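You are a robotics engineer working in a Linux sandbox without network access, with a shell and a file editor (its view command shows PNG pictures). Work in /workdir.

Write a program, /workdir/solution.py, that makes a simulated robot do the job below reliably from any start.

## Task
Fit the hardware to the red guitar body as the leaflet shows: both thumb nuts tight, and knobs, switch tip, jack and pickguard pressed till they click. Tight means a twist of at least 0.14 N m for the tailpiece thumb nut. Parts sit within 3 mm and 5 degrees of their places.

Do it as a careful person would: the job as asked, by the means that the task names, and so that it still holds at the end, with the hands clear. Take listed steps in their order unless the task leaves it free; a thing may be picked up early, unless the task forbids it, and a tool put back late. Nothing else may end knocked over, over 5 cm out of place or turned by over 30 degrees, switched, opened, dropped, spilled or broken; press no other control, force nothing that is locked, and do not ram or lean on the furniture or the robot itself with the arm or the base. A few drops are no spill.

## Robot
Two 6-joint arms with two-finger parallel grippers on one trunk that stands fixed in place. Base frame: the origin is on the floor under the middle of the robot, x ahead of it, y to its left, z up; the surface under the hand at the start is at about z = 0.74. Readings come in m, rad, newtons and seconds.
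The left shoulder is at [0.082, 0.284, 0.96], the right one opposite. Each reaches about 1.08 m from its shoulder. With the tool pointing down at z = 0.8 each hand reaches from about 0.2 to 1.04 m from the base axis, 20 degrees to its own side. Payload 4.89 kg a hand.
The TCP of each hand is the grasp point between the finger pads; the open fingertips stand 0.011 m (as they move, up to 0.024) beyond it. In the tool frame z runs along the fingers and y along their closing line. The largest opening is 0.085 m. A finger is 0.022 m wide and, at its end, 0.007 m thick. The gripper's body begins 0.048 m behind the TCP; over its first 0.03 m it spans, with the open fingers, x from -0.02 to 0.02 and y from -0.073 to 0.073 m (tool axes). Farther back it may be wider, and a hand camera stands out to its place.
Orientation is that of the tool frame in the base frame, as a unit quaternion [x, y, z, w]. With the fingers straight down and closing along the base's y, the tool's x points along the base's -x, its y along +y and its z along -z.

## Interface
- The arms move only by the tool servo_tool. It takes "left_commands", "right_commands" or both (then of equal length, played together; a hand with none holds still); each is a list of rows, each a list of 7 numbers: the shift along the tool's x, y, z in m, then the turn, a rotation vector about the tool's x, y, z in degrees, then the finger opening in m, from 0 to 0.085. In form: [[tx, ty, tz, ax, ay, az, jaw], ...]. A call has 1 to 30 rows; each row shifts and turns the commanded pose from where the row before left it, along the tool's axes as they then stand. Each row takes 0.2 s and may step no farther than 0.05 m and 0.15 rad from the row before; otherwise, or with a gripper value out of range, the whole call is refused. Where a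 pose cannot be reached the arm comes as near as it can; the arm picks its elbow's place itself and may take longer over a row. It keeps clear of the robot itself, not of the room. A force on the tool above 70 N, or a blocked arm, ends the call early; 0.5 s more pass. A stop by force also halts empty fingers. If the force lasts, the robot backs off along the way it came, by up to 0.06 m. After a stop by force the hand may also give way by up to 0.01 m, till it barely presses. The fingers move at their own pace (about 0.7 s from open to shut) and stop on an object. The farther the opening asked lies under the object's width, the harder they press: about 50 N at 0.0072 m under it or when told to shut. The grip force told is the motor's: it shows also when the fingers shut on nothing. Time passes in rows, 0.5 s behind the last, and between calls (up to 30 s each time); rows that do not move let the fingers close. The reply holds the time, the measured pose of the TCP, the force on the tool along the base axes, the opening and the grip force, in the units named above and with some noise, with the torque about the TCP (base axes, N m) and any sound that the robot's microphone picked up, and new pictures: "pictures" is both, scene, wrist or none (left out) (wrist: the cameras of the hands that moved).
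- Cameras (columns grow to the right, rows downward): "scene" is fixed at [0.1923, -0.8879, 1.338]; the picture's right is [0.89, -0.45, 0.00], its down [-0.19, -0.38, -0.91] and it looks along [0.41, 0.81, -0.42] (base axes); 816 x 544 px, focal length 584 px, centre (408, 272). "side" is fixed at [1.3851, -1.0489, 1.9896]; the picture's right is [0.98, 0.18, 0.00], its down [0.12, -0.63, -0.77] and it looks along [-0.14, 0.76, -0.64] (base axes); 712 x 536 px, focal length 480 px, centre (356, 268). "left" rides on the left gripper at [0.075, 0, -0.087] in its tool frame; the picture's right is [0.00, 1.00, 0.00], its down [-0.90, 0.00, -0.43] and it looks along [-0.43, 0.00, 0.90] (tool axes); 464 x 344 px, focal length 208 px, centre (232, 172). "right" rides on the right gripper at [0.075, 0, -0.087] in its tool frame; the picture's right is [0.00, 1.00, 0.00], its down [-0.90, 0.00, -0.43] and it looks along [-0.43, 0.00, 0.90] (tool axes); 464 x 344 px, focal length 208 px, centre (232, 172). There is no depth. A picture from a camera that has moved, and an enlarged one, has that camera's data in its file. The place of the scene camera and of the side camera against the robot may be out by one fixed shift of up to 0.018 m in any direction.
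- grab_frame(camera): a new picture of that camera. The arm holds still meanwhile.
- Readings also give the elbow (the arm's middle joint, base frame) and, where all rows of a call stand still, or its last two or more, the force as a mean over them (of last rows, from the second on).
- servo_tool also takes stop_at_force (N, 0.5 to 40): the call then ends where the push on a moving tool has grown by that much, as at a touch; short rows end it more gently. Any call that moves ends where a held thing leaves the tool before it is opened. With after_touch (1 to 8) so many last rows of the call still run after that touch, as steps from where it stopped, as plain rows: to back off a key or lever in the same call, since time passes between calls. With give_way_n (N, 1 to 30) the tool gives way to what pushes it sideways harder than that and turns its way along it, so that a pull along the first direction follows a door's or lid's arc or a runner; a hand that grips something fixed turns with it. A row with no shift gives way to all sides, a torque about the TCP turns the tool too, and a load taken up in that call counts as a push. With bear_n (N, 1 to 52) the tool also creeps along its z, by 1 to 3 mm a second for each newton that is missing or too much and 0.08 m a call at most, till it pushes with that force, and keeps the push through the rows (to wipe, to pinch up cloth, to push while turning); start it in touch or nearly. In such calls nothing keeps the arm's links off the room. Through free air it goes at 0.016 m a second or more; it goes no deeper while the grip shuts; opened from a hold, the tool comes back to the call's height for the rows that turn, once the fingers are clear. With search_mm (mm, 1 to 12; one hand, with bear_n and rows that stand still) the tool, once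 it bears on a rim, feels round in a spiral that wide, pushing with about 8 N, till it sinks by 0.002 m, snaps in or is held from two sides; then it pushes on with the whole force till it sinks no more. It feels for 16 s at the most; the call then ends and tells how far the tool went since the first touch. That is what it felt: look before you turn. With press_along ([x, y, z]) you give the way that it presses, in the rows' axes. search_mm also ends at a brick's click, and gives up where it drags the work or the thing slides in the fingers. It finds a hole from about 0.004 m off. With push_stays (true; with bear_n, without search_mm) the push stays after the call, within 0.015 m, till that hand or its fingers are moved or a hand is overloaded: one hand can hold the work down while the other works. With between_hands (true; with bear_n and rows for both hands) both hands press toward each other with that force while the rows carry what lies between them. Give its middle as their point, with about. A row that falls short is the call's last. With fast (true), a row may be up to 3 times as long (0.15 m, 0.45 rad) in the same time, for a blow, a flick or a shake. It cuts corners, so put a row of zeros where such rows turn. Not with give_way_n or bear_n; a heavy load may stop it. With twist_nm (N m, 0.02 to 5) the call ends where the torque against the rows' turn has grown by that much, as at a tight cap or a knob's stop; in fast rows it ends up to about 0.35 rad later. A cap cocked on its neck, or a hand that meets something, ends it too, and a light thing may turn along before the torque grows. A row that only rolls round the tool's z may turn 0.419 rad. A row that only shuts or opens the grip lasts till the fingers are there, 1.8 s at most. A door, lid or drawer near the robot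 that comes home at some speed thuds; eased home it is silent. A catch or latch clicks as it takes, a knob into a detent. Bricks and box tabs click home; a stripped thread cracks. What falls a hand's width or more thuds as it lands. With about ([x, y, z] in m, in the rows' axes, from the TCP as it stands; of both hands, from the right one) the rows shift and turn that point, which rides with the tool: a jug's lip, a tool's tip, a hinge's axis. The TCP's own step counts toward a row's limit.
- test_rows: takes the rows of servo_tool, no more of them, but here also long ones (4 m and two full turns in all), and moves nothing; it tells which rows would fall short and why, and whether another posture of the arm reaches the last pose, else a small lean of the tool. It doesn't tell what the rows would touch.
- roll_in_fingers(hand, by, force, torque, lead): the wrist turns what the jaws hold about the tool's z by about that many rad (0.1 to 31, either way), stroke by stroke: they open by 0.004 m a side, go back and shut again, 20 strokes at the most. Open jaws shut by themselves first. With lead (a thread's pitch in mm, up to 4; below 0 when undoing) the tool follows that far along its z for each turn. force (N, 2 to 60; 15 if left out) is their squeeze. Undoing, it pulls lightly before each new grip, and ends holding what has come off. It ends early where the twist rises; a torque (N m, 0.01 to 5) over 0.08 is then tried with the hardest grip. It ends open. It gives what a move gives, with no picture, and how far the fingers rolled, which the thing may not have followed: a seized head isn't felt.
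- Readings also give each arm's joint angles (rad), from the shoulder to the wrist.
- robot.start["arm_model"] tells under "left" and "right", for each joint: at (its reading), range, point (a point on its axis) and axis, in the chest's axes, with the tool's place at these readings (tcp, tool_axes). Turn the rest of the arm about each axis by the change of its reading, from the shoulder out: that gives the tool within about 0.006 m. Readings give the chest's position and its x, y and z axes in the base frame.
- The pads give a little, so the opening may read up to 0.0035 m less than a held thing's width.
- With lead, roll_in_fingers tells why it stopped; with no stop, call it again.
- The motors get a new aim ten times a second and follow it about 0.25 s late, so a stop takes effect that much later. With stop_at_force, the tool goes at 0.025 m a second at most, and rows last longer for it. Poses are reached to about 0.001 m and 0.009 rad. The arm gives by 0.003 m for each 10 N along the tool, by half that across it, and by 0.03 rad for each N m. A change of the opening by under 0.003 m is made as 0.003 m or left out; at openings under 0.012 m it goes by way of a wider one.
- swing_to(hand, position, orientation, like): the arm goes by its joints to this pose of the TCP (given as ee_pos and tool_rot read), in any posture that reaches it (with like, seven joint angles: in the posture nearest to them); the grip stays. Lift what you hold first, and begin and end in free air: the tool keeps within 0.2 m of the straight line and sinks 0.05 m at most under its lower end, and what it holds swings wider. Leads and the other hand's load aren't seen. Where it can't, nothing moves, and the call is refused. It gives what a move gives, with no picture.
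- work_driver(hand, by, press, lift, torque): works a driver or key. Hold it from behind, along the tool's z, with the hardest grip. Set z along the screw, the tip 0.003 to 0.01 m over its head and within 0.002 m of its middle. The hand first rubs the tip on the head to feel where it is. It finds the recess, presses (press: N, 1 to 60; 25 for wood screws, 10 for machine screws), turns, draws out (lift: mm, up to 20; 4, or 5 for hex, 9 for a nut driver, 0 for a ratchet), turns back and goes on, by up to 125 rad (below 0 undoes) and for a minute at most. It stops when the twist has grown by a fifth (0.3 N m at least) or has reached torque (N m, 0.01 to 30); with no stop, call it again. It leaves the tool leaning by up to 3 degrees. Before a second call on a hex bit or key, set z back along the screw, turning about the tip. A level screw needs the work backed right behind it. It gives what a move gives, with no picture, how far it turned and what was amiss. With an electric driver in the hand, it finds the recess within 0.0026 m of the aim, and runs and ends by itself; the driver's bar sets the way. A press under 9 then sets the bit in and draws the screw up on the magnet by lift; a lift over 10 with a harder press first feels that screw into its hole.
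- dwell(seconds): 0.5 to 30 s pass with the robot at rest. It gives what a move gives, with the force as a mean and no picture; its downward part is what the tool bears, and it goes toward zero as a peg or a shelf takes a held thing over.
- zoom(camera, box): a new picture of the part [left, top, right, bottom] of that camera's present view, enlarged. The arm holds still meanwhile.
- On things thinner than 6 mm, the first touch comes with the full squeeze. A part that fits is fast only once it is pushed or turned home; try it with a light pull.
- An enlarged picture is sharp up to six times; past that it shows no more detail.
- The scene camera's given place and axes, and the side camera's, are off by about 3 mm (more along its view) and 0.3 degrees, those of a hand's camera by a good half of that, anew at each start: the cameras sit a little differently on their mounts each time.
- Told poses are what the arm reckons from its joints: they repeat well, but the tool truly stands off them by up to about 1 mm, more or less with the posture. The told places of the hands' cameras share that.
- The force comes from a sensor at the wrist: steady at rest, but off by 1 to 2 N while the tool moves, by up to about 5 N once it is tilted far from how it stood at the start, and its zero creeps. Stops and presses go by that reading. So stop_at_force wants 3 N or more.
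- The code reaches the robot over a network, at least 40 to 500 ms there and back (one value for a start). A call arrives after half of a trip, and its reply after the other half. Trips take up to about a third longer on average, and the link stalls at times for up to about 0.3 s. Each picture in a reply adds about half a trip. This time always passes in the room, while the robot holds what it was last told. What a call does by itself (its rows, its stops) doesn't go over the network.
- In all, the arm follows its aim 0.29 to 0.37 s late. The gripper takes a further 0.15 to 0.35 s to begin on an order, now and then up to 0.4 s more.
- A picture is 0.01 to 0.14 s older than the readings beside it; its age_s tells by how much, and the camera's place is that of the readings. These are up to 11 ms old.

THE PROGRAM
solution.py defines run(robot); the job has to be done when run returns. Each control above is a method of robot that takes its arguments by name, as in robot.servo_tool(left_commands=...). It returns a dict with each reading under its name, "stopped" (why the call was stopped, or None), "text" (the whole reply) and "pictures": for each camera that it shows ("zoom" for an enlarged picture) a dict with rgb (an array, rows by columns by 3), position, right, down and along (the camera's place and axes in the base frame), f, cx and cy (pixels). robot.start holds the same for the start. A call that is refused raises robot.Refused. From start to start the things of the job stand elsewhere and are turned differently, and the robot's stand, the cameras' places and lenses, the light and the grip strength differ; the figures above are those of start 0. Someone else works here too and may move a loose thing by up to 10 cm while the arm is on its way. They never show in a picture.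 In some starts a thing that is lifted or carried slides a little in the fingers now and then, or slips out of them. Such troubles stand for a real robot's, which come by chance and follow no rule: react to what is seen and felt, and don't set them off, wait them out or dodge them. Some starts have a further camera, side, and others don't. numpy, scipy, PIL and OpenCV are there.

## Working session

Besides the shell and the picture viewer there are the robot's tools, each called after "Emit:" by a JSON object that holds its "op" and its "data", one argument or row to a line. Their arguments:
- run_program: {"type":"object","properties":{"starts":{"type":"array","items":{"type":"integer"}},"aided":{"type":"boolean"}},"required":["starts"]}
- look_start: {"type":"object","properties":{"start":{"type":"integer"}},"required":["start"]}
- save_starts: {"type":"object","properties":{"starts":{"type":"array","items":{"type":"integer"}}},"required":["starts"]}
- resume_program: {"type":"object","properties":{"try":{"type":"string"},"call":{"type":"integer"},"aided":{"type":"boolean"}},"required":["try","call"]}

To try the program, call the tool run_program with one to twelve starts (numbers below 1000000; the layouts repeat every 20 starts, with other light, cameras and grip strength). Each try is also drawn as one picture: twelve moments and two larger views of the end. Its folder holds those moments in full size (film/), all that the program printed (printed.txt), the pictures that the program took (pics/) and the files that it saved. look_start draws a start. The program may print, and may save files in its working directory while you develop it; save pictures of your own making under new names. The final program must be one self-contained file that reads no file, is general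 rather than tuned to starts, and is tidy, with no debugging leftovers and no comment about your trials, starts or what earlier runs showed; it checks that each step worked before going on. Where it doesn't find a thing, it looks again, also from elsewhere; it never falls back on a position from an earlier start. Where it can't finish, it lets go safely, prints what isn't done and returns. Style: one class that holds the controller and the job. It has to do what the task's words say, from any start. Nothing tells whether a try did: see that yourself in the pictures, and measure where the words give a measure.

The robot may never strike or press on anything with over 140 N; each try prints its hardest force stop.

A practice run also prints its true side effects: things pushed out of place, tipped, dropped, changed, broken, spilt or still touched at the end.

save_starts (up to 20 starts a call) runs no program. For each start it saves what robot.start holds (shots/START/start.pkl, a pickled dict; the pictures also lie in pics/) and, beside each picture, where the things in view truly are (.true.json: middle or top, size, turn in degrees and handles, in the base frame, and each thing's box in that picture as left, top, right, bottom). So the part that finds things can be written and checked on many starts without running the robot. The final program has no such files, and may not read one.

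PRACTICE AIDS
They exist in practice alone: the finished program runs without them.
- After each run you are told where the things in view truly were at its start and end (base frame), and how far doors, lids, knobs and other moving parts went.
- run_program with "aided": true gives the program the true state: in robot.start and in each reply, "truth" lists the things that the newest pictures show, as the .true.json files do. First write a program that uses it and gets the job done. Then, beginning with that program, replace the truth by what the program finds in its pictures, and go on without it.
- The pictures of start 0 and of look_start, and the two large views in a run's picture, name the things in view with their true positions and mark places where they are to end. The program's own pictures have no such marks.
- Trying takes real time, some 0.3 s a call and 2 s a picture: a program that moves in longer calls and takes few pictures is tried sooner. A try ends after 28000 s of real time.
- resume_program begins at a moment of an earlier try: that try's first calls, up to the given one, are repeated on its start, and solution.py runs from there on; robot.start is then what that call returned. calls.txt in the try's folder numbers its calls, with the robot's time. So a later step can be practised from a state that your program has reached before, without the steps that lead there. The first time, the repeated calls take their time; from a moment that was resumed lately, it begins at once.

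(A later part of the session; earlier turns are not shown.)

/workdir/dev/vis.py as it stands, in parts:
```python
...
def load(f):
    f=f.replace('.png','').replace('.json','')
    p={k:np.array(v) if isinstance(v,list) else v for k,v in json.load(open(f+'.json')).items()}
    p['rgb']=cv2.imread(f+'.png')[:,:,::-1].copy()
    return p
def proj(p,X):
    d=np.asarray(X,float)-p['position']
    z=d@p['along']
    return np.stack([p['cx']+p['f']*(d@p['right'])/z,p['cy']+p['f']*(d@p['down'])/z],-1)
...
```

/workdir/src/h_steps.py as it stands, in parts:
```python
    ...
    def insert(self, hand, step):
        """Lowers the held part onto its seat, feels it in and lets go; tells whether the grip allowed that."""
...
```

```bash
cd /workdir && cat src/d_robot.py; cat dev/devbase.py dev/rep.py dev/x2.py dev/x4.py dev/y3.py dev/lg.sh
```

```text
class GuitarJob:
    """Controls both arms and does the job. A step that goes wrong raises RuntimeError and is tried anew."""

    def __init__(self, robot):
        self.robot = robot
        self.state = dict(robot.start)
        self.jaw = dict.fromkeys(HANDS, OPEN)
        self.held = dict.fromkeys(HANDS)
        self.mount = {hand: inverse(self.tool(hand)) @ self.camera_pose(robot.start["pictures"][hand])
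                      for hand in HANDS}
        self.lens = {hand: robot.start["pictures"][hand] for hand in HANDS}
        self.correction = {hand: np.eye(4) for hand in HANDS}
        self.kinds = catalogue()
        self.steps = [SimpleNamespace(kind=self.kinds[name], seat=seat, fitted=None, placed=None, hand=None, fast=False)
                      for name, seat in leaflet()]
        self.sightings, self.loose, self.mistaken, self.tried_grips = [], [], [], []
        self.body = self.bench = self.terrain = None
        self.body_skin = skin_of(edge_model(body_drawing()))
        self.slab = convex(lattice((-0.2, -0.14, -0.04), (0.2, 0.14, -0.001), 1.0))
        self.clutter = {}
        self.calibrated = dict.fromkeys(HANDS, False)
        self.body_doubted, self.lost = False, SimpleNamespace(kind=None, point=np.zeros(3))
        self.scans, self.stale = dict.fromkeys(HANDS, 0), set(HANDS)
        self.vain_searches = self.detours = 0
        self.reachable, self.seatings = {}, {}

    # ------------------------------------------------------------ the arms

    def call(self, control, **arguments):
        try:
            reply = getattr(self.robot, control)(**arguments)
        except self.robot.Refused as refusal:
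            raise RuntimeError(f"{control} was refused: {refusal}") from refusal
        self.listen(reply["text"])
        self.state.update(reply)
        for hand in HANDS:
            if self.held[hand] and "left the tool" in (reply["stopped"] or "") and hand + "_commands" in arguments:
                self.held[hand].gone = True
        return reply

    def listen(self, text):
        """A snap tells that the part nearest to the fingers has come fast, a pop that it has come loose."""
        sounds = re.findall("snap|click|pop", " ".join(re.findall("^heard.*", text, re.MULTILINE)))
        if sounds and self.body is not None:
            tips = np.array([place(self.tool(hand), (0, 0, 0.02)) for hand in HANDS])
            steps = [step for step in self.steps if step.kind.clicks]
            gaps = [np.linalg.norm(tips - (self.body @ step.seat)[:3, 3], axis=1).min() for step in steps]
            if min(gaps) < 0.08:
                steps[int(np.argmin(gaps))].fast = sounds[-1] != "pop"

    def tool(self, hand):
        return frame(self.state[hand + "_ee_pos"], Rotation.from_quat(self.state[hand + "_tool_rot"]).as_matrix())

    def opening(self, hand):
        return float(np.clip(self.state[hand + "_opening"], 0, OPEN))

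    def shoulder(self, hand):
        return self.forward(hand, self.robot.start["arm_model"][hand]["at"])[1][0]

    def forward(self, hand, joints):
        """The tool's pose at these joint angles, and a point on each joint's axis with its direction."""
        arm = self.robot.start["arm_model"][hand]
        link = frame(self.state["chest position"], np.transpose(self.state["chest axes"]))
        points, axes = [], []
        for point, axis, change in zip(np.array(arm["point"]), np.array(arm["axis"]), np.subtract(joints, arm["at"])):
            points.append(place(link, point))
            axes.append(link[:3, :3] @ axis)
            rotation = spin(axis * change)
            link = link @ frame(point - rotation @ point, rotation)
        return link @ frame(arm["tcp"], np.transpose(arm["tool_axes"])), np.array(points), np.array(axes)

    def solve(self, hand, goal):
        """Joint angles for a tool pose, well inside their ranges and away from singular postures, or None."""
        arm = self.robot.start["arm_model"][hand]
        low, high = np.transpose(arm["range"])
        joints = np.array(arm["at"])
        pose, points, axes = self.forward(hand, joints)
        if np.linalg.norm(goal[:3, 3] - 0.24 * goal[:3, 2] - points[0]) > 1.03:
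            return None
        x = pose[:3, :3].T @ aligning(goal[:3, 2], pose[:3, 2]) @ goal[:3, 0]
        joints[6] += np.arctan2(x[1], x[0]) * np.sign(axes[6] @ pose[:3, 2])
        for _ in range(20):
            pose, points, axes = self.forward(hand, joints)
            error = np.r_[goal[:3, 3] - pose[:3, 3], 0.3 * rotvec(goal[:3, :3] @ pose[:3, :3].T)]
            if np.linalg.norm(error) < 0.3 * MM:
                joints[6] = (joints[6] + np.pi) % (2 * np.pi) - np.pi
                inside = np.all((high == low) | ((joints > low + 0.15) & (joints < high - 0.15)))
                return joints if inside and joints[3] > 0.25 and 0.45 < joints[5] < np.pi - 0.45 else None
            jacobian = np.c_[np.cross(axes, pose[:3, 3] - points), 0.3 * axes].T
            step = jacobian.T @ np.linalg.solve(jacobian @ jacobian.T + 1e-5 * np.eye(6), error)
            joints = joints + step * min(1, 0.5 / np.abs(step).max())
            joints[3] = max(joints[3], 0.1)
        return None

    def servo(self, hand, poses, rest=0, **options):
        """Runs the tool through poses, one a row, and then rests; stops early where a call is stopped."""
        path = [self.tool(hand)] + list(poses)
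        steps = [inverse(a) @ b for a, b in zip(path, path[1:])] + [np.eye(4)] * rest
        rows = [[*step[:3, 3].tolist(), *np.degrees(rotvec(step[:3, :3])).tolist(), float(self.jaw[hand])]
                for step in steps]
        for first in range(0, len(rows), 30):
            reply = self.call("servo_tool", **{hand + "_commands": rows[first:first + 30]}, **options)
            if reply["stopped"]:
                break
        return reply

    @staticmethod
    def line(start, goal, pace):
        """Poses along the straight way to the goal, at most pace apart."""
        shift, turned = goal[:3, 3] - start[:3, 3], rotvec(goal[:3, :3] @ start[:3, :3].T)
        count = int(max(np.linalg.norm(shift) / pace, np.linalg.norm(turned) / 0.13)) + 1
        return [frame(start[:3, 3] + share * shift, spin(share * turned) @ start[:3, :3])
                for share in np.arange(1, count + 1) / count]

    def through(self, corners, pace):
        return [pose for a, b in zip(corners, corners[1:]) if not np.allclose(a, b) for pose in self.line(a, b, pace)]

    def go(self, hand, poses, rest=1):
        """Moves through free air and makes sure that the tool got there."""
        reply = self.servo(hand, poses, rest)
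        if reply["stopped"]:
            raise RuntimeError(f"the {hand} hand was stopped: {reply['stopped']}")
        if self.missed(hand, poses[-1]) > 6 * MM:
            self.servo(hand, self.line(self.tool(hand), poses[-1], 0.02), 2)
            if self.missed(hand, poses[-1]) > 6 * MM:
                raise RuntimeError(f"the {hand} hand fell short of its goal")

    def missed(self, hand, goal):
        error = inverse(self.tool(hand)) @ goal
        return np.linalg.norm(error[:3, 3]) + 0.05 * np.linalg.norm(rotvec(error[:3, :3]))

    def glide(self, hand, goal, pace=0.02):
        self.go(hand, self.line(self.tool(hand), goal, pace))

    def settle(self, hand, goal):
        """Brings the tool exactly to a nearby goal."""
        for _ in range(4):
            self.go(hand, self.line(self.tool(hand), goal, 0.01), rest=3)
            if self.missed(hand, goal) < 0.25 * MM:
                break

    def feel(self, hand, goal, force, pace=1 * MM):
        """Creeps toward the goal and tells whether a touch ended the move."""
        reply = self.servo(hand, self.line(self.tool(hand), goal, pace), rest=1, stop_at_force=force)
        return bool(reply["stopped"])

    def ease_off(self, hand):
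        """Takes the load off the tool, which would else spring forward as the fingers open."""
        for _ in range(6):
            tool, force = self.tool(hand), np.array(self.state[hand + "_force"])
            if np.linalg.norm(force) < 6.5:
                break
            give = 0.12 * MM * (force + tool[:3, 2] * (force @ tool[:3, 2]))
            self.servo(hand, self.line(tool, shifted(tool, give), 3 * MM), rest=2)

    def bear_down(self, hand, force, **options):
        self.servo(hand, [], rest=10, bear_n=force, press_along=(self.tool(hand)[:3, :3].T @ -UP).tolist(), **options)
        self.ease_off(hand)

    def set_jaw(self, hand, opening):
        self.jaw[hand] = float(np.clip(opening, 0, OPEN))
        self.servo(hand, [], rest=3)

    def within_reach(self, hand, pose):
        """The pose, drawn in toward the shoulder as far as it takes for the arm to reach it."""
        outward = (pose[:3, 3] - self.shoulder(hand)) * (1, 1, 0)
        pulls = np.arange(0, np.linalg.norm(outward) - 0.72, 0.01)
        poses = (shifted(pose, -pull * unit(outward)) for pull in pulls)
        return next((one for one in poses if self.solve(hand, one) is not None), pose)

    def way_to(self, hand, goal):
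        """Poses along the straight way to the goal, in which the tool turns as the joints would turn it."""
        start, joints = self.tool(hand), np.array(self.state[hand + "_joint angles"])
        target = self.solve(hand, goal)
        if target is None:
            raise RuntimeError(f"the {hand} hand cannot reach its goal")
        shift, change = goal[:3, 3] - start[:3, 3], target - joints
        count = int(max(np.linalg.norm(shift) / 0.04, np.abs(change).max() / 0.125)) + 1
        return [start] + [frame(start[:3, 3] + share * shift, self.forward(hand, joints + share * change)[0][:3, :3])
                          for share in np.arange(1, count) / count] + [goal]

    def travel(self, hand, goal, margin=12 * MM):
        """Goes to the goal over everything on the way, no higher than need be."""
        way, level = self.way_to(hand, goal), 0.0
        for _ in range(4):
            across = [self.within_reach(hand, shifted(pose, max(level - pose[2, 3], 0) * UP)) for pose in way]
            probes = np.array(self.through(across, 0.01))
            lack = margin - self.room_on_way(hand, probes)
            if lack.max() < 0.5 * MM:
                break
            level = max(level, (probes[:, 2, 3] + lack).max())
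        low = self.room_on_way(hand, goal[None])[0] < 0
        self.go(hand, self.through([way[0], across[0]], 0.025) + self.through(across, 0.045)
                + ([] if low else self.through([across[-1], goal], 0.025)), rest=2)
        if low and self.feel(hand, goal, 7, 5 * MM):
            self.bumped(hand)

    def bumped(self, hand):
        """Maps something unknown under the fingers, till the table is searched again, and gives up the move."""
        tips = place(self.tool(hand), (0, 0, 0.02))
        lump = tips + lattice((-0.025, -0.025, 0), (0.025, 0.025, 0), 2.5 * MM)
        self.clutter["bumps"] = np.vstack([self.clutter.get("bumps", lump), lump])
        self.stale.add(self.side_of(tips))
        self.map_terrain()
        raise RuntimeError(f"something is in the way of the {hand} hand")

    def park(self, hand):
        """Takes the empty hand up and out to its own side."""
        goal = frame((0.42, 0.56 * SIDE[hand], self.bench[2, 3] + 0.25), pointing_down())
        if self.missed(hand, goal) > 0.02:
            self.travel(hand, goal, 0.04)

    def use(self, hand):
        self.park(OTHER[hand])

    # ------------------------------------------------------------ the hand cameras

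    @staticmethod
    def camera_pose(picture):
        axes = np.c_[picture["right"], picture["down"], picture["along"]]
        return frame(picture["position"], Rotation.from_matrix(axes).as_matrix())

    def camera(self, hand, tool):
        """The hand's camera at a tool pose, without a picture."""
        lens = self.lens[hand]
        return SimpleNamespace(pose=tool @ self.mount[hand] @ self.correction[hand], f=lens["f"],
                               centre=np.array([lens["cx"], lens["cy"]]), size=np.array(lens["rgb"].shape[1::-1]))

    def hand_shapes(self, hand, tool):
        return [moved(tool, convex(lattice(low, high, 1.0))) for low, high in hand_boxes(self.opening(hand))[:7]]

    def zoom(self, hand, box):
        picture = self.call("zoom", camera=hand, box=[int(round(side)) for side in box])["pictures"]["zoom"]
        told = self.camera_pose(picture)
        tool = told @ inverse(self.mount[hand])
        return SimpleNamespace(rgb=picture["rgb"], pose=told @ self.correction[hand], f=picture["f"],
                               centre=np.array([picture["cx"], picture["cy"]]), tool=tool, hand=hand,
                               blockers=self.hand_shapes(hand, tool), blurred={}, edges=None)

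    def zoom_on(self, hand, points, border=6 * MM):
        """An enlarged picture that takes in these points, with a border round them."""
        camera = self.camera(hand, self.tool(hand))
        pixels = project(camera, points).clip(0, camera.size)
        low, high = pixels.min(axis=0), pixels.max(axis=0)
        extent = high - low + 2 * border * camera.f / np.linalg.norm(np.mean(points, axis=0) - camera.pose[:3, 3])
        half = camera.size / 2 * np.clip((extent / camera.size).max(), 1 / 6, 1)
        middle = ((low + high) / 2).clip(half, camera.size - half)
        return self.zoom(hand, np.r_[middle - half, middle + half])

    def calibrate(self, hand):
        """Finds how the camera sits on its mount from where it sees the open finger pads."""
        back = inverse(self.mount[hand] @ self.correction[hand])
        pads = edge_model([placed(pad, back[:3, :3], back[:3, 3] / MM) for pad in pad_drawing()])
        camera = self.camera(hand, self.tool(hand))
        views = [self.zoom_on(hand, place(camera.pose, shape.corners), 4 * MM) for shape in pads.solids.values()]
        for view in views:
            view.pose, view.blockers = np.eye(4), []
        prior = (np.eye(4), np.eye(3), (3, 3, 3, 0.12, 0.12, 0.12))
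        fits = [self.fit(pads, frame(shift * MM), views, (4, 2.5, 1.6, 1, 0.6, 0.4, 0.25), prior)
                for shift in lattice((-6, -6, -6), (6, 6, 6), 3.0)]
        scores = [self.agreement(pads, pose, views)[0] for pose in fits]
        if max(scores) > 0.62:
            self.correction[hand] = self.correction[hand] @ inverse(fits[int(np.argmax(scores))])
        return max(scores) > 0.62



# ======================= development only
import time as _time, pickle as _pickle, traceback as _tb, resource as _res
np.set_printoptions(precision=1, suppress=True, linewidth=200)
NAMES={'black pickup':'black','cream pickup':'cream','bridge':'saddle','tailpiece':'stop tail','thumb nut':'nut','jack':'jack','control plate':'plate','knob':'knob','switch tip':'tip','pickguard':'guard','patch plug':'plug'}
def P(T): return '%s %s'%((T[:3,3]*1e3).round(1),np.degrees(rotvec(T[:3,:3])).round(1))
def overlay(job,name,view,model,pose,scale=1.5):
    im=cv2.resize(view.rgb,None,fx=scale,fy=scale,interpolation=cv2.INTER_CUBIC)
    if pose is not None:
      for u in project(view,place(pose,model.points[job.edges_in(view,model,pose)])): cv2.circle(im,(int((u[0]*scale-.5)*16),int((u[1]*scale-.5)*16)),10,(0,255,0),-1,cv2.LINE_AA,4)
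    cv2.imwrite('o%04d_%s.jpg'%(job.calls,name.replace(' ','_')),im[...,::-1])
KEEP='jaw held mount lens correction steps sightings loose mistaken tried_grips body bench clutter calibrated body_doubted lost scans stale vain_searches calls'.split()
def freeze(s,f):
    class Pk(_pickle.Pickler):
        def persistent_id(p,o): return o.name if isinstance(o,SimpleNamespace) and hasattr(o,'drawing') else None
    Pk(f).dump({**{k:getattr(s,k) for k in KEEP},'state':{k:v for k,v in s.state.items() if k!='pictures'}})
def thaw(s,f,state=False):
    class Up(_pickle.Unpickler):
        def persistent_load(p,n): return s.kinds[n]
    d=Up(f).load(); st=d.pop('state'); d.pop('failed_grips',0); s.__dict__.update(d)
    if state: s.state.update(st)
    s.map_ground(); s.map_terrain()
class Dev(GuitarJob):
    calls=0; goal=None; best=None
    def __init__(s,robot):
        s.logf=open('log.txt','w'); super().__init__(robot); _pickle.dump(dict(robot.start),open('start.pkl','wb'))
    def log(s,*a): print('[%d %.0fs]'%(s.calls,s.state['clock']),*a,file=s.logf,flush=True)
    def F(s,h): return 'F %s w %.1f'%(np.array(s.state[h+'_force']),s.opening(h)*1e3)
    def truth(s,kind,point):
        T=[t for t in s.state.get('truth',[]) if NAMES[kind.name] in t['name'] and 'size' in t]
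        if not T: return ''
        t=min(T,key=lambda t:np.linalg.norm(t['centre']-point)); return '| truth d %s tilt %s'%((point-t['centre'])*1e3,t['tilt'])
    def call(s,control,**a):
        r=super().call(control,**a); s.calls+=1
        extra=[l for l in r['text'].split('\n') if l and not l.startswith(('left','right','clock','chest','pictures','stopped: None','head pan','stops so far'))]
        txt=' | '.join(extra).replace('; the commanded pose is now the measured one','')
        if control!='zoom' and (extra or r['stopped']) and not (len(extra)==1 and 'changed by as much as was asked' in txt): s.log('  >',control,txt[:600])
        return r
    def report(s,t):
        s.log('TROUBLE',t)
        if type(t) is not RuntimeError: s.log('BUG',_tb.format_exc())
    def zoom(s,*a): s.last_view=super().zoom(*a); return s.last_view
    def look_round(s,*a): s.last_views=super().look_round(*a); return s.last_views
    def agreement(s,*a): s.last=super().agreement(*a); return s.last
    def best_fit(s,model,seeds,views,*a): s.best=(*super().best_fit(model,seeds,views,*a),views); return s.best[:2]
    def identify(s,*a): s.seen=super().identify(*a); return s.seen
    def note_insert(s,h,what):
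        if s.goal is not None: s.log('   ',what,(s.tool(h)[:3,3]-s.goal[:3,3])*1e3,s.F(h))
    def line_up(s,h,step):
        seat=super().line_up(h,step)
        if seat is not None: s.goal=seat@inverse(s.held[h].pose); s.note_insert(h,'over')
        return seat
    def reach_down(s,*a):
        s.goal=super().reach_down(*a); return s.goal
    def feel(s,h,*a):
        r=super().feel(h,*a); s.note_insert(h,'felt'); return r
    def bear_down(s,h,f,**o):
        super().bear_down(h,f,**o); s.note_insert(h,'searched' if o else 'pressed')
    def let_go(s,h):
        s.ease_off(h); a=s.tool(h); F=s.F(h); s.set_jaw(h,max(s.held[h].width,s.opening(h))+6*MM); s.log('    let go',F,'sprang',(s.tool(h)-a)[:3,3]*1e3); s.held[h]=None; s.withdraw(h)
    def screw_down(s,h):
        r=super().screw_down(h); s.note_insert(h,'screwed'); return r
    def advance(s,step):
        s.goal=None
        with open('snap%04d.pkl'%s.calls,'wb') as f: freeze(s,f)
        return super().advance(step)
    def calibrate(s,h):
        r=super().calibrate(h); s.log('calibrate',h,r,P(s.correction[h])); return r
    def find_large(s,kind,*a):
        r=super().find_large(kind,*a); s.log(kind.name,'%.2f'%r[0],P(r[1])); return r
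    def survey(s):
        t=_time.process_time(); h=sorted(s.stale); super().survey()
        s.log('SURVEY',h,'%.0fs'%(_time.process_time()-t),'; '.join('%s %s t%.0f %.2f/%.2f'%(p.kind.name,(p.pose[:3,3]*1e3).round(),angle(p.pose[:3,2],UP),p.share,p.rating) for p in s.loose if p.kind.grips and s.side_of(p.pose[:3,3]) in h),'| plugs',sum(not p.kind.grips for p in s.loose),'| missing',[k.name for k in s.kinds.values() if k.grips and s.missing(k)])
        s.map_terrain(); cv2.imwrite('o%04d_map.png'%s.calls,(np.clip((s.terrain.near[0:900,150:1450]-0.738)/0.06,0,1)*255).astype(np.uint8))
    def inspect(s,part):
        s.seen=s.last_views=None; was=part.pose
        try: return super().inspect(part)
        finally:
            if s.last_views:
                one=s.seen; p=part.pose if part.pose is not was else None
                if p is not None: s.log('inspect',part.kind.name,(p[:3,3]*1e3),'tilt %.1f'%angle(p[:3,2],UP),'share %.2f rating %.2f'%(one.share,one.rating) if one else '',s.truth(part.kind,p[:3,3]))
                else: s.log('inspect',part.kind.name,part.pose[:3,3]*1e3,'NONE','%.2f %.2f'%(one.share,one.rating) if one else '',s.truth(part.kind,part.pose[:3,3]))
                overlay(s,'insp_'+part.kind.name,s.last_views[1],part.kind.model,p)
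    def measure_offered(s,g,plan):
        s.best=None; held=s.held[g]; was=s.tool(g)@held.pose
        try: return super().measure_offered(g,plan)
        finally:
            if s.best:
                sh,pose,views=s.best; s.log('  offered %.2f'%sh,P(inverse(was)@pose),'at',pose[:3,3]*1e3,'taker in hand',P(inverse(plan.grip)),'leans %.0f %.0f'%tuple(angle(s.tool(h)[:3,2],-UP) for h in HANDS)); overlay(s,'offer_'+held.kind.name,views[2],held.kind.model,pose)
    def plan(s,part,step,h=None):
        t=_time.process_time(); p=super().plan(part,step,h)
        if p is None: s.log('plan NONE'); return p
        T=part.pose@p.approach
        s.log('plan',p.aim,p.hand,'cost %.1f lean %.0f grip lean %.0f width %.1f spread %.1f'%(p.cost,angle(T[:3,2],-UP),angle(p.grip[:3,2],-UP),p.width*1e3,p.spread*1e3),'in hand',P(inverse(p.grip)),'t %.0f'%(_time.process_time()-t)); return p
    def plan_push(s,part):
        r=super().plan_push(part)
        if r: s.log('PUSH',r[0],'lean %.0f'%angle(r[1][:3,2],-UP),r[1][:3,3]*1e3,r[2]*1e3)
        else: s.log('PUSH NONE')
        return r
    def grasp(s,h,kind,pose,plan):
        s.log('  last look %.2f'%s.last[0]); s.goal=None
        try: super().grasp(h,kind,pose,plan)
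        except RuntimeError: s.log('  missed',s.F(h)); raise
    def pick(s,part,plan):
        s.last_view=None
        try: super().pick(part,plan)
        except RuntimeError:
            if s.last_view: s.log('last look %.2f'%s.last[0],s.F(plan.hand)); overlay(s,'last_'+part.kind.name,s.last_view,part.kind.model,part.pose)
            raise
    def measure_held(s,h):
        old=s.held[h].pose; r=super().measure_held(h); held=s.held[h]; d=(held.pose[:3,3]-old[:3,3])*1e3
        s.log('  held %.2f'%held.share,'SLID' if r else '',d,np.degrees(rotvec(held.pose[:3,:3]@old[:3,:3].T)),'w %.1f'%(s.opening(h)*1e3))
        if held.width>THIN: overlay(s,'held_'+held.kind.name,s.last_view,held.kind.model,held.pose)
        return r
    def refit_body(s,views,without=None):
        b=s.body
        try: super().refit_body(views,without)
        finally: s.log('  body %.2f'%s.best[0],P(inverse(b)@s.body))
    def set_down(s,h,step):
        s.goal=None; super().set_down(h,step); p=s.sightings[-1]; s.log('set down',p.pose[:3,3]*1e3,'tilt %.0f'%angle(p.pose[:3,2],UP),'lean %.0f'%angle(s.tool(h)[:3,2],-UP))
    def fit_on_seat(s,kind,seat,views):
        r=super().fit_on_seat(kind,seat,views); s.exam=(*r,views); return r
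    def examine(s,step):
        r=super().examine(step); sh,pose,views=s.exam; a,u,l=s.offsets(step,inverse(s.body)@pose)
        s.log('EXAM',step.kind.name,'ok' if r is not None else 'NONE','share %.2f aside %.1f above %.1f lean %.1f'%(sh,a*1e3,u*1e3,l),'fast' if step.fast else '',s.truth(step.kind,pose[:3,3])); overlay(s,'exam_'+step.kind.name,views[1],step.kind.model,pose); return r
    def is_there(s,step,views):
        r=super().is_there(step,views); s.log('REVIEW',step.kind.name,'%.2f'%s.exam[0],np.array(s.offsets(step,inverse(s.body)@s.exam[1]))*[1e3,1e3,1],'' if r else 'REOPENED'); return r
def drive(j,work):
    try: work()
    except Exception as e:
        j.log(_tb.format_exc()); print('END',repr(e)[:200])
    print('fitted',sum(s.fitted is not None for s in j.steps),'cpu %.0f'%_time.process_time(),'MB',_res.getrusage(0).ru_maxrss//1000)
def resumed(robot,run,snap):
    """the job of an earlier try, at one of its snapshots"""
    class Proxy:
        def __getattr__(p,n): return getattr(robot,n)
    r=Proxy(); d='/workdir/runs/'+run; r.start=_pickle.load(open(d+'/start.pkl','rb'))
    j=Dev(r); thaw(j,open(d+'/snap%04d.pkl'%snap,'rb'),True); j.state.update({k:v for k,v in robot.start.items() if k!='pictures'}); return j
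"""offline replay of recorded runs"""
import sys,glob,os,pickle,json,re,time
sys.path.insert(0,'/workdir/dev')
exec(''.join(open(f).read() for f in sorted(glob.glob('/workdir/src/[a-y]_*.py'))))
from vis import load, sheet
np.set_printoptions(precision=1,suppress=True,linewidth=200)
def P(T): return '%s %s'%((T[:3,3]*1e3).round(1),np.degrees(rotvec(T[:3,:3])).round(1))
_K=[]
_cat=catalogue
def catalogue():
    if not _K: _K.append(_cat())
    return _K[0]
class Rob: Refused=KeyError
class Rep(GuitarJob):
    def __init__(s,run):
        s.dir=glob.glob('/workdir/runs/'+run+'*')[0]; s.start=int(s.dir.split('start')[1]); r=Rob()
        r.start=pickle.load(open(s.dir+'/start.pkl' if os.path.exists(s.dir+'/start.pkl') else f'/workdir/shots/{s.start}/start.pkl','rb'))
        super().__init__(r)
        s.zooms=[int(l.split()[0]) for l in open(s.dir+'/calls.txt') if l.split()[-1]=='zoom']
        fs=sorted(glob.glob(s.dir+'/pics/*_zoom.png'),key=lambda f:int(os.path.basename(f).split('_')[0]))
        s.files=dict(zip(s.zooms,fs)); s.queue=[]
    def truth(s):
        out=[]
        for f in [g for k in range(s.start%20,1000,20) for g in glob.glob(f'/workdir/shots/{k}/pics/*.true.json')]:
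            d=json.load(open(f)); d=d if isinstance(d,list) else d['things']
            for t in d:
                if not any(t['name']==u['name'] and t.get('centre')==u.get('centre') for u in out): out.append(t)
        return out
    def call(s,control,**a):
        assert control=='zoom'
        return {'pictures':{'zoom':load(s.files[s.queue.pop(0)])}}
    def view(s,hand,n,opening=OPEN):
        s.queue=[n]; s.state[hand+'_opening']=opening
        v=s.zoom(hand,(0,0,1,1)); p=v.tool; s.state[hand+'_ee_pos']=p[:3,3]; s.state[hand+'_tool_rot']=Rotation.from_matrix(p[:3,:3]).as_quat(); return v
    def before(s,n,k): return [z for z in s.zooms if z<=n][-k:]
    def restore(s,n):
        d=pickle.load(open(s.dir+'/snap%04d.pkl'%n,'rb')); thaw(s,d)
def overlay(job,view,model,pose,scale=1.5,col=(0,255,0),im=None):
    if im is None: im=cv2.resize(view.rgb,None,fx=scale,fy=scale,interpolation=cv2.INTER_CUBIC)
    for u in project(view,place(pose,model.points[job.edges_in(view,model,pose)])): cv2.circle(im,(int((u[0]*scale-.5)*16),int((u[1]*scale-.5)*16)),10,col,-1,cv2.LINE_AA,4)
    return im

NAMES={'black pickup':'black','cream pickup':'cream','bridge':'saddle','tailpiece':'stop tail','thumb nut':'nut','jack':'jack','control plate':'plate','knob':'knob','switch tip':'tip','pickguard':'guard','patch plug':'plug'}
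def bearings(j):
    z=j.zooms; views=[]
    for k,h in enumerate(HANDS):
        j.view(h,z[3*k]); j.queue=list(z[3*k:3*k+2]); assert j.calibrate(h); views.append(j.view(h,z[3*k+2]))
    assert j.find_body(views)
    j.find_bench(views); return views
def survey_views(j,hand,end):
    ns=j.before(end,24); return [[j.view(hand,n) for n in ns[6*k:6*k+6]] for k in range(4)]
def ortho(j,views,x0,x1,y0,y1,z,res=0.0006):
    xs=np.arange(x1,x0,-res); ys=np.arange(y1,y0,-res)
    X=np.stack([*np.meshgrid(xs,ys,indexing='ij'),np.full((len(xs),len(ys)),z)],-1); im=np.zeros((len(xs),len(ys),3),np.uint8)
    for v in views:
        px=project(v,X); m=((px>0)&(px<v.rgb.shape[1::-1])).all(2); im[m]=sample(v.rgb,px)[m]
    return im,(lambda p:(int(round((y1-p[1])/res)),int(round((x1-p[0])/res))))
import pickle as _pickle
_src=open('/workdir/dev/devbase.py').read(); exec(_src[_src.index('KEEP='):_src.index('class Dev')])
def at(run,call):
    """the job as it stood at the last snapshot up to that call"""
    j=Rep(run); n=max(k for k in (int(f[-8:-4]) for f in glob.glob(j.dir+'/snap*.pkl')) if k<=call)
    thaw(j,open(j.dir+'/snap%04d.pkl'%n,'rb'),True); j.n=n; return j
def run(robot):
    j=Dev(robot); drive(j,j.work)
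# plate and tip only; where the tip lies on the board also the nuts, left loose at first
class Loose(Dev):
    skip=0
    def screw_down(s,h):
        if s.skip:
            s.skip=0; s.call("roll_in_fingers", hand=h, by=3, force=15, torque=NUT_TORQUE, lead=1.0); s.jaw[h]=s.opening(h); return False
        return super().screw_down(h)
def run(robot):
    j=Loose(robot)
    def work():
        j.take_bearings(); j.survey()
        tip=[p for p in j.loose if p.kind.name=='switch tip']
        nuts=tip and tip[0].pose[2,3]>0.751
        for k in ([3,4] if nuts else [])+[7,11]:
            j.skip=k==4
            j.persist(j.advance,j.steps[k])
        for h in HANDS: j.park(h)
    drive(j,work)
def run(robot):
    j=resumed(robot,'020_start189',167)
    def work():
        j.persist(j.advance,j.steps[11])
        for h in HANDS: j.park(h)
    drive(j,work)
#!/bin/bash
# lg.sh run from to
grep -v "head pan" runs/$1/log.txt | awk -v a=$2 -v b=$3 '{n=substr($1,2)+0; if ($1 !~ /^\[/ || (n>=a && n<=b)) print}' | sed -e 's/stopped in row [0-9]* (\(left\|right\) hand): //' -e 's/servo_tool //' -e 's/tool went since the first touch//' | cut -c1-${4:-230}
```

```bash
cd /workdir && ls shots | tr '\n' ' '; echo; python3 -c "
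import json
d=json.load(open('shots/300/pics/000_left.true.json')); print(json.dumps(d)[:1500])
"; cat /tmp/t13.py; ls runs | tail -30; cat dev/vis.py
```

```text
0 1 10 100 101 102 103 104 105 106 108 109 11 110 111 112 12 13 14 15 16 17 18 19 2 3 300 301 302 303 304 305 306 307 308 309 310 311 312 313 314 315 316 317 318 319 320 321 322 323 324 325 326 327 328 329 330 331 332 333 334 335 336 337 338 339 4 5 6 7 8 9 
{"time_s": 0.0, "things": [{"name": "cream bar pickup", "centre": [0.781, 0.289, 0.761], "size": [0.034, 0.084, 0.025], "yaw": 77.0, "tilt": 0, "foot_top_z": [0.749, 0.774], "box": [225, 161, 246, 199]}, {"name": "black bar pickup", "centre": [0.912, 0.309, 0.757], "size": [0.034, 0.084, 0.025], "yaw": 129.0, "tilt": 7, "foot_top_z": [0.74, 0.775], "box": [228, 209, 257, 238]}, {"name": "six-saddle bridge", "centre": [0.568, 0.178, 0.755], "size": [0.013, 0.087, 0.013], "yaw": 157.0, "tilt": 0, "foot_top_z": [0.749, 0.762], "box": [156, 69, 201, 93]}, {"name": "stop tailpiece", "centre": [0.73, 0.373, 0.754], "size": [0.018, 0.1, 0.011], "yaw": -145.0, "tilt": 0, "foot_top_z": [0.749, 0.76], "box": [253, 145, 293, 173]}, {"name": "control plate", "centre": [0.83, -0.325, 0.764], "size": [0.132, 0.029, 0.031], "yaw": -90.0, "tilt": 0, "foot_top_z": [0.749, 0.78], "box": [0, 192, 15, 204]}, {"name": "amber control knob", "centre": [0.913, -0.309, 0.748], "size": [0.022, 0.022, 0.016], "yaw": -95.0, "tilt": 180, "foot_top_z": [0.74, 0.756], "box": [6, 217, 19, 226]}, {"name": "amber control knob", "centre": [0.786, -0.301, 0.757], "size": [0.022, 0.022, 0.016], "yaw": 148.0, "tilt": 0, "foot_top_z": [0.749, 0.765]}, {"name": "amber control knob", "centre": [0.671, -0.26, 0.757], "size": [0.022, 0.022, 0.016], "yaw": 97.0, "tilt": 0, "foot_top_z": [0.749, 0.765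]}, {"name": "tailpiece thumb nut", "centre": [0.557, 0.262, 0.754], "size": [0.021, 0.021, 0.011], "yaw": -99.0, "tilt":
exec(open('/workdir/dev/rep.py').read())
j=at('023_start208',66); print(j.n)
st=survey_views(j,'left',37)
j2=at('023_start208',112)
for k in ('body','bench','correction','clutter'): setattr(j,k,getattr(j2,k))
st=survey_views(j,'left',37); j.map_ground(); j.map_terrain()
kind=j.kinds['cream pickup']; pt=np.array([.783,.256,.761])
j.has_colour=lambda *a:True
s=j.identify(kind,st,pt); print(P(s.pose),s.share,s.rating)
views=[v for v in sum(st,[]) if j.shows(v,pt)]
shape=kind.model.solids[0]; corners=shape.corners[np.linspace(0,len(shape.corners)-1,24).astype(int)]; points=place(s.pose,shape.centre+.65*(corners-shape.centre))
for v in views:
    c=np.median([sample(j.smoothed(v,1),project(v,p)[None,None])[0,0] for p in points if j.shows(v,p)],axis=0); print(c,cv2.cvtColor(c[None,None].astype(np.float32)/255,cv2.COLOR_RGB2HSV)[0,0].round(2).tolist())
cv2.imwrite('/workdir/view/a.png',np.hstack([v.rgb for v in views[:3]])[...,::-1])
014_start157
014_start158
015_start140
016_start140
017_start157
018_start163
018_start164
018_start166
018_start167
018_start169
018_start171
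018_start172
018_start177
019_start183
019_start184
019_start187
019_start189
019_start192
019_start197
020_start189
021_start189
022_start189
023_start200
023_start202
023_start205
023_start208
023_start210
023_start214
023_start216
023_start218
import numpy as np, cv2, json, glob
def load(f):
    f=f.replace('.png','').replace('.json','')
    p={k:np.array(v) if isinstance(v,list) else v for k,v in json.load(open(f+'.json')).items()}
    p['rgb']=cv2.imread(f+'.png')[:,:,::-1].copy()
    return p
def proj(p,X):
    d=np.asarray(X,float)-p['position']
    z=d@p['along']
    return np.stack([p['cx']+p['f']*(d@p['right'])/z,p['cy']+p['f']*(d@p['down'])/z],-1)
def ray(p,u,v):
    d=p['along']+p['right']*(u-p['cx'])/p['f']+p['down']*(v-p['cy'])/p['f']
    return d/np.linalg.norm(d)
def onz(p,u,v,z):
    d=ray(p,u,v); return p['position']+d*(z-p['position'][2])/d[2]
def sheet(ims,cols,out,scale=1,labels=None):
    ims=[cv2.resize(i,None,fx=scale,fy=scale,interpolation=cv2.INTER_CUBIC if scale>1 else cv2.INTER_AREA) if scale!=1 else i for i in ims]
    h=max(i.shape[0] for i in ims); w=max(i.shape[1] for i in ims)
    W=np.zeros((h*((len(ims)+cols-1)//cols),w*cols,3),np.uint8)
    for k,i in enumerate(ims):
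        if i.ndim==2: i=np.dstack([i]*3)
        y,x=(k//cols)*h,(k%cols)*w
        W[y:y+i.shape[0],x:x+i.shape[1]]=i
        if labels: 
            cv2.putText(W,str(labels[k]),(x+3,y+14),0,0.5,(0,0,0),3); cv2.putText(W,str(labels[k]),(x+3,y+14),0,0.5,(255,255,0),1)
    cv2.imwrite(out,W[:,:,::-1])
def tri(obs):
    A=np.zeros((3,3));b=np.zeros(3)
    for p,(u,v) in obs:
        d=ray(p,u,v); M=np.eye(3)-np.outer(d,d); A+=M; b+=M@p['position']
    return np.linalg.solve(A,b)
def ortho(p,x0,x1,y0,y1,z,res):
    """rows: x from x1 down to x0 ; cols: y from y1 to y0"""
    xs=np.arange(x1,x0,-res); ys=np.arange(y1,y0,-res)
    X=np.stack([*np.meshgrid(xs,ys,indexing='ij'),np.full((len(xs),len(ys)),z)],-1)
    uv=proj(p,X).astype(np.float32)-0.5
    h,w=p['rgb'].shape[:2]
    m=(uv[...,0]>=0)&(uv[...,0]<w-1)&(uv[...,1]>=0)&(uv[...,1]<h-1)
    return cv2.remap(p['rgb'],uv[...,0],uv[...,1],cv2.INTER_LINEAR),m
```

```bash
cd /workdir && cat > /tmp/col.py <<'EOF'
import sys; sys.path.insert(0,'/workdir/dev')
from vis import *
import os
np.set_printoptions(precision=2,suppress=True,linewidth=200)
rows={}
def hsv(c): return cv2.cvtColor(np.array(c,np.float32)[None,None]/255.01,cv2.COLOR_RGB2HSV)[0,0]
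names=set()
for d in sorted(os.listdir('shots'),key=int):
    for cam in ('left','right'):
        f=f'shots/{d}/pics/000_{cam}'
        if not os.path.exists(f+'.png'): continue
        p=load(f+'.png'); T=json.load(open(f+'.true.json'))['things']
        for t in T:
            names.add(t['name'])
            if 'size' not in t or 'centre' not in t or 'box' not in t: continue
            n=t['name']; c=np.array(t['centre']); 
            a=np.radians(t['yaw']); R=np.array([[np.cos(a),-np.sin(a),0],[np.sin(a),np.cos(a),0],[0,0,1]])
            s=np.array(t['size'])
            if t.get('tilt',0)>12 and 'guard' not in n: continue
            g=np.array([(x,y,0) for x in np.linspace(-.3,.3,5) for y in np.linspace(-.35,.35,7)])*s
            pts=c+g@R.T; pts[:,2]=t['foot_top_z'][1]-0.001 if 'guard' not in n else c[2]+0.004
            uv=proj(p,pts).astype(int); h,w=p['rgb'].shape[:2]
            if not ((uv>=0)&(uv<(w,h))).all(): continue
            col=np.median(p['rgb'][uv[:,1],uv[:,0]],axis=0)
            rows.setdefault(n,[]).append((int(d),cam,*hsv(col),*col))
print(names)
import pickle; pickle.dump(rows,open('/tmp/col.pkl','wb'))
for n,r in rows.items():
    A=np.array([x[2:5] for x in r]); 
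    if 'body' in n: A[:,0]=(A[:,0]+180)%360-180
    print(n,len(A)); 
    for k,l in enumerate('HSV'): print('   ',l,np.percentile(A[:,k],[0,2,10,50,90,98,100]))
EOF
python3 /tmp/col.py
```

```text
{'half-size guitar body', 'control plate', 'switch tip', 'cream bar pickup', 'six-saddle bridge', 'red patch plug', 'stop tailpiece', 'tailpiece thumb nut', 'yellow patch plug', 'green patch plug', 'raised pickguard', 'amber control knob', 'blue patch plug', 'output jack cup', 'black bar pickup', 'guitar work board'}
cream bar pickup 115
    H [ 15.    33.66  40.26  46.87  60.    79.94 225.  ]
    S [0.01 0.1  0.13 0.21 0.29 0.56 1.  ]
    V [0.04 0.05 0.66 0.9  1.   1.   1.  ]
black bar pickup 91
    H [  0.    0.   24.  140.  232.5 304.  345. ]
    S [0.   0.01 0.02 0.09 0.42 0.71 0.87]
    V [0.03 0.05 0.07 0.35 0.74 0.87 0.97]
six-saddle bridge 85
    H [  7.5   20.17  32.    40.    55.1   68.94 144.  ]
    S [0.04 0.05 0.11 0.23 0.52 0.66 0.76]
    V [0.24 0.3  0.32 0.46 0.65 0.77 0.8 ]
stop tailpiece 69
    H [ 28.75  30.    35.8   43.64  85.71 163.75 195.  ]
    S [0.01 0.01 0.03 0.14 0.32 0.38 0.54]
    V [0.2  0.22 0.29 0.45 0.77 0.99 1.  ]
tailpiece thumb nut 151
    H [  0.    27.27  33.75  45.71 120.   191.43 210.  ]
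    S [0.   0.01 0.03 0.12 0.25 0.38 0.43]
    V [0.19 0.23 0.3  0.52 0.86 1.   1.  ]
control plate 73
    H [ 16.8   18.    25.32  36.67  79.43 148.53 162.86]
    S [0.02 0.02 0.04 0.19 0.44 0.6  0.83]
    V [0.02 0.16 0.34 0.57 0.8  0.86 0.87]
amber control knob 216
    H [ 9.23 33.27 36.   39.51 42.83 46.02 52.  ]
    S [0.12 0.26 0.53 0.71 0.83 0.88 0.92]
    V [0.13 0.44 0.73 0.87 0.98 0.99 1.  ]
output jack cup 74
    H [ 21.82  24.82  33.39  47.14 150.   200.   330.  ]
    S [0.01 0.01 0.03 0.09 0.17 0.43 0.73]
    V [0.06 0.22 0.48 0.6  0.75 0.91 0.96]
raised pickguard 74
    H [  0.     0.    33.8   55.98 114.86 167.21 193.85]
    S [0.   0.   0.01 0.05 0.12 0.15 0.15]
    V [0.71 0.81 0.86 0.96 1.   1.   1.  ]
half-size guitar body 71
    H [ 1.08  3.97  4.36  6.25  8.31  9.8  12.47]
    S [0.63 0.64 0.68 0.77 0.83 0.86 0.87]
    V [0.44 0.51 0.63 0.71 0.84 0.93 0.98]
guitar work board 24
    H [  0.     0.92   3.01   7.65  19.01 206.72 356.  ]
    S [0.17 0.21 0.28 0.34 0.58 0.68 0.75]
    V [0.53 0.54 0.55 0.66 0.78 0.8  0.81]
```

```bash
cd /workdir && cat > /tmp/col2.py <<'EOF'
import sys; sys.path.insert(0,'/workdir/dev')
from vis import *
import os,pickle
np.set_printoptions(precision=2,suppress=True,linewidth=200)
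def hsv(c): return cv2.cvtColor(np.array(c,np.float32)[None,None]/255.01,cv2.COLOR_RGB2HSV)[0,0]
board={}
for d in sorted(os.listdir('shots'),key=int):
    TT=sum([json.load(open(f))['things'] for f in glob.glob(f'shots/{d}/pics/*.true.json')],[])
    t=[t for t in TT if t['name']=='guitar work board'][0]
    if d=='0': print(t)
    for cam in ('left','right'):
        p=load(f'shots/{d}/pics/000_{cam}.png')
        c=np.array(t['centre']); 
        g=np.array([(x,y,0) for x in np.linspace(-.13,.13,20) for y in np.linspace(-.37,.37,60) if abs(y)>.22])
        pts=c+g; pts[:,2]=0.749
        uv=proj(p,pts).astype(int); h,w=p['rgb'].shape[:2]; m=((uv>=0)&(uv<(w,h))).all(1)
        if m.sum()<30: continue
        board[int(d),cam]=np.median(p['rgb'][uv[m,1],uv[m,0]],axis=0)
B=np.array(list(board.values())); print(len(B))
q=[0,2,10,50,90,98,100]
print('G',np.percentile(B[:,1],q)); print('R/G',np.percentile(B[:,0]/B[:,1],q)); print('B/G',np.percentile(B[:,2]/B[:,1],q))
rows=pickle.load(open('/tmp/col.pkl','rb'))
for n in ('cream bar pickup','amber control knob','raised pickguard','half-size guitar body','black bar pickup'):
    A=np.array([hsv(np.array(x[5:])/board[x[0],x[1]]*150) for x in rows[n] if (x[0],x[1]) in board]); print(n)
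    for k,l in enumerate('HSV'): print('   ',l,np.percentile(A[:,k],q))
for x in rows['cream bar pickup']:
    if x[2]>65 or x[2]<30 or x[3]<0.1 or x[4]<0.6: print(x[:2],np.array(x[2:]),board.get(x[:2]))
EOF
python3 /tmp/col2.py
```

```text
Traceback (most recent call last):
  File "/tmp/col2.py", line 9, in <module>
    t=[t for t in TT if t['name']=='guitar work board'][0]
      ~~~~~~~~~~~~~~~~~~~~~~~~~~~~~~~~~~~~~~~~~~~~~~~~~^^^
IndexError: list index out of range
```

```bash
cd /workdir && sed -i "s/    t=\[t for t in TT if t\['name'\]=='guitar work board'\]\[0\]/    t=[t for t in TT if t['name'] in ('half-size guitar body',)][0]/" /tmp/col2.py && python3 /tmp/col2.py
```

```text
Traceback (most recent call last):
  File "/tmp/col2.py", line 9, in <module>
    t=[t for t in TT if t['name'] in ('half-size guitar body',)][0]
      ~~~~~~~~~~~~~~~~~~~~~~~~~~~~~~~~~~~~~~~~~~~~~~~~~~~~~~~~~~^^^
IndexError: list index out of range
```

```bash
cd /workdir && python3 - <<'EOF'
s=open('/tmp/col2.py').read()
s=s.replace("    t=[t for t in TT if t['name'] in ('half-size guitar body',)][0]","    t=[t for t in TT if t['name'] in ('half-size guitar body',)]\n    if not t: print('no body',d,len(TT)); continue\n    t=t[0]")
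open('/tmp/col2.py','w').write(s)
EOF
python3 /tmp/col2.py
```

```text
no body 0 64
no body 1 64
no body 2 64
no body 5 52
no body 8 64
no body 17 64
no body 18 64
no body 19 64
no body 105 52
no body 109 64
no body 300 64
no body 308 64
no body 309 64
no body 310 64
no body 312 64
no body 315 64
no body 325 52
no body 326 64
no body 327 64
no body 329 64
no body 335 64
102
G [ 91.   111.02 118.1  152.5  176.9  205.98 209.5 ]
R/G [0.86 0.92 0.95 0.99 1.03 1.06 1.11]
B/G [0.89 0.9  0.92 0.95 1.01 1.03 1.05]
cream bar pickup
    H [ 13.53  28.07  36.42  39.88  44.3   83.68 233.75]
    S [0.06 0.07 0.11 0.2  0.24 0.47 0.89]
    V [0.05 0.07 0.72 0.9  1.09 1.17 1.29]
amber control knob
    H [ 8.65 23.84 34.63 38.41 40.55 41.96 43.91]
    S [0.16 0.31 0.51 0.71 0.83 0.88 0.92]
    V [0.18 0.45 0.72 0.86 0.98 1.06 1.11]
raised pickguard
    H [  0.     0.29   7.74  26.72 326.84 349.14 359.06]
    S [0.01 0.01 0.01 0.03 0.06 0.07 0.08]
    V [0.71 0.73 0.78 0.94 1.11 1.18 1.19]
half-size guitar body
    H [ 1.97  3.28  3.84  5.17  7.53  8.45 11.11]
    S [0.63 0.64 0.67 0.76 0.83 0.85 0.87]
    V [0.36 0.46 0.63 0.74 0.85 0.87 0.89]
black bar pickup
    H [  6.56  19.11  29.96 232.46 279.27 323.72 338.57]
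    S [0.01 0.01 0.03 0.06 0.39 0.62 0.77]
    V [0.04 0.06 0.08 0.45 0.79 0.89 0.98]
(4, 'left') [ 60.     0.01   1.   255.   255.   253.  ] [174. 188. 191.]
(5, 'right') [15.    0.57  0.05 14.    8.    6.  ] None
(10, 'left') [ 60.     0.09   1.   255.   255.   231.  ] [140. 148. 147.]
(14, 'right') [26.67  0.9   0.04 10.    5.    1.  ] [112.  113.  104.5]
(17, 'left') [ 87.69   0.12   0.87 211.   223.   197.  ] None
(101, 'left') [ 60.    0.1   1.  255.  255.  230. ] [194. 205. 196.]
(104, 'right') [40.    0.43  0.05 14.   12.    8.  ] [126. 128. 122.]
(304, 'right') [ 42.58   0.22   0.54 138.   129.   107.  ] [116. 117. 115.]
(305, 'right') [42.86  0.52  0.11 27.   23.   13.  ] [143. 148. 139.]
(320, 'left') [ 95.     0.12   0.79 188.   202.   178.  ] [120. 140. 147.]
(323, 'right') [60.    0.4   0.08 20.   20.   12.  ] [160. 162. 148.]
(324, 'right') [225.     0.19   0.08  17.    18.    21.  ] [153. 159. 160.]
(325, 'right') [38.18  1.    0.04 11.    7.    0.  ] None
(331, 'right') [ 47.37   0.25   0.59 151.   143.   113.  ] [120. 122. 117.]
(334, 'right') [45.    0.52  0.12 31.   27.   15.  ] [167. 163. 147.]
```

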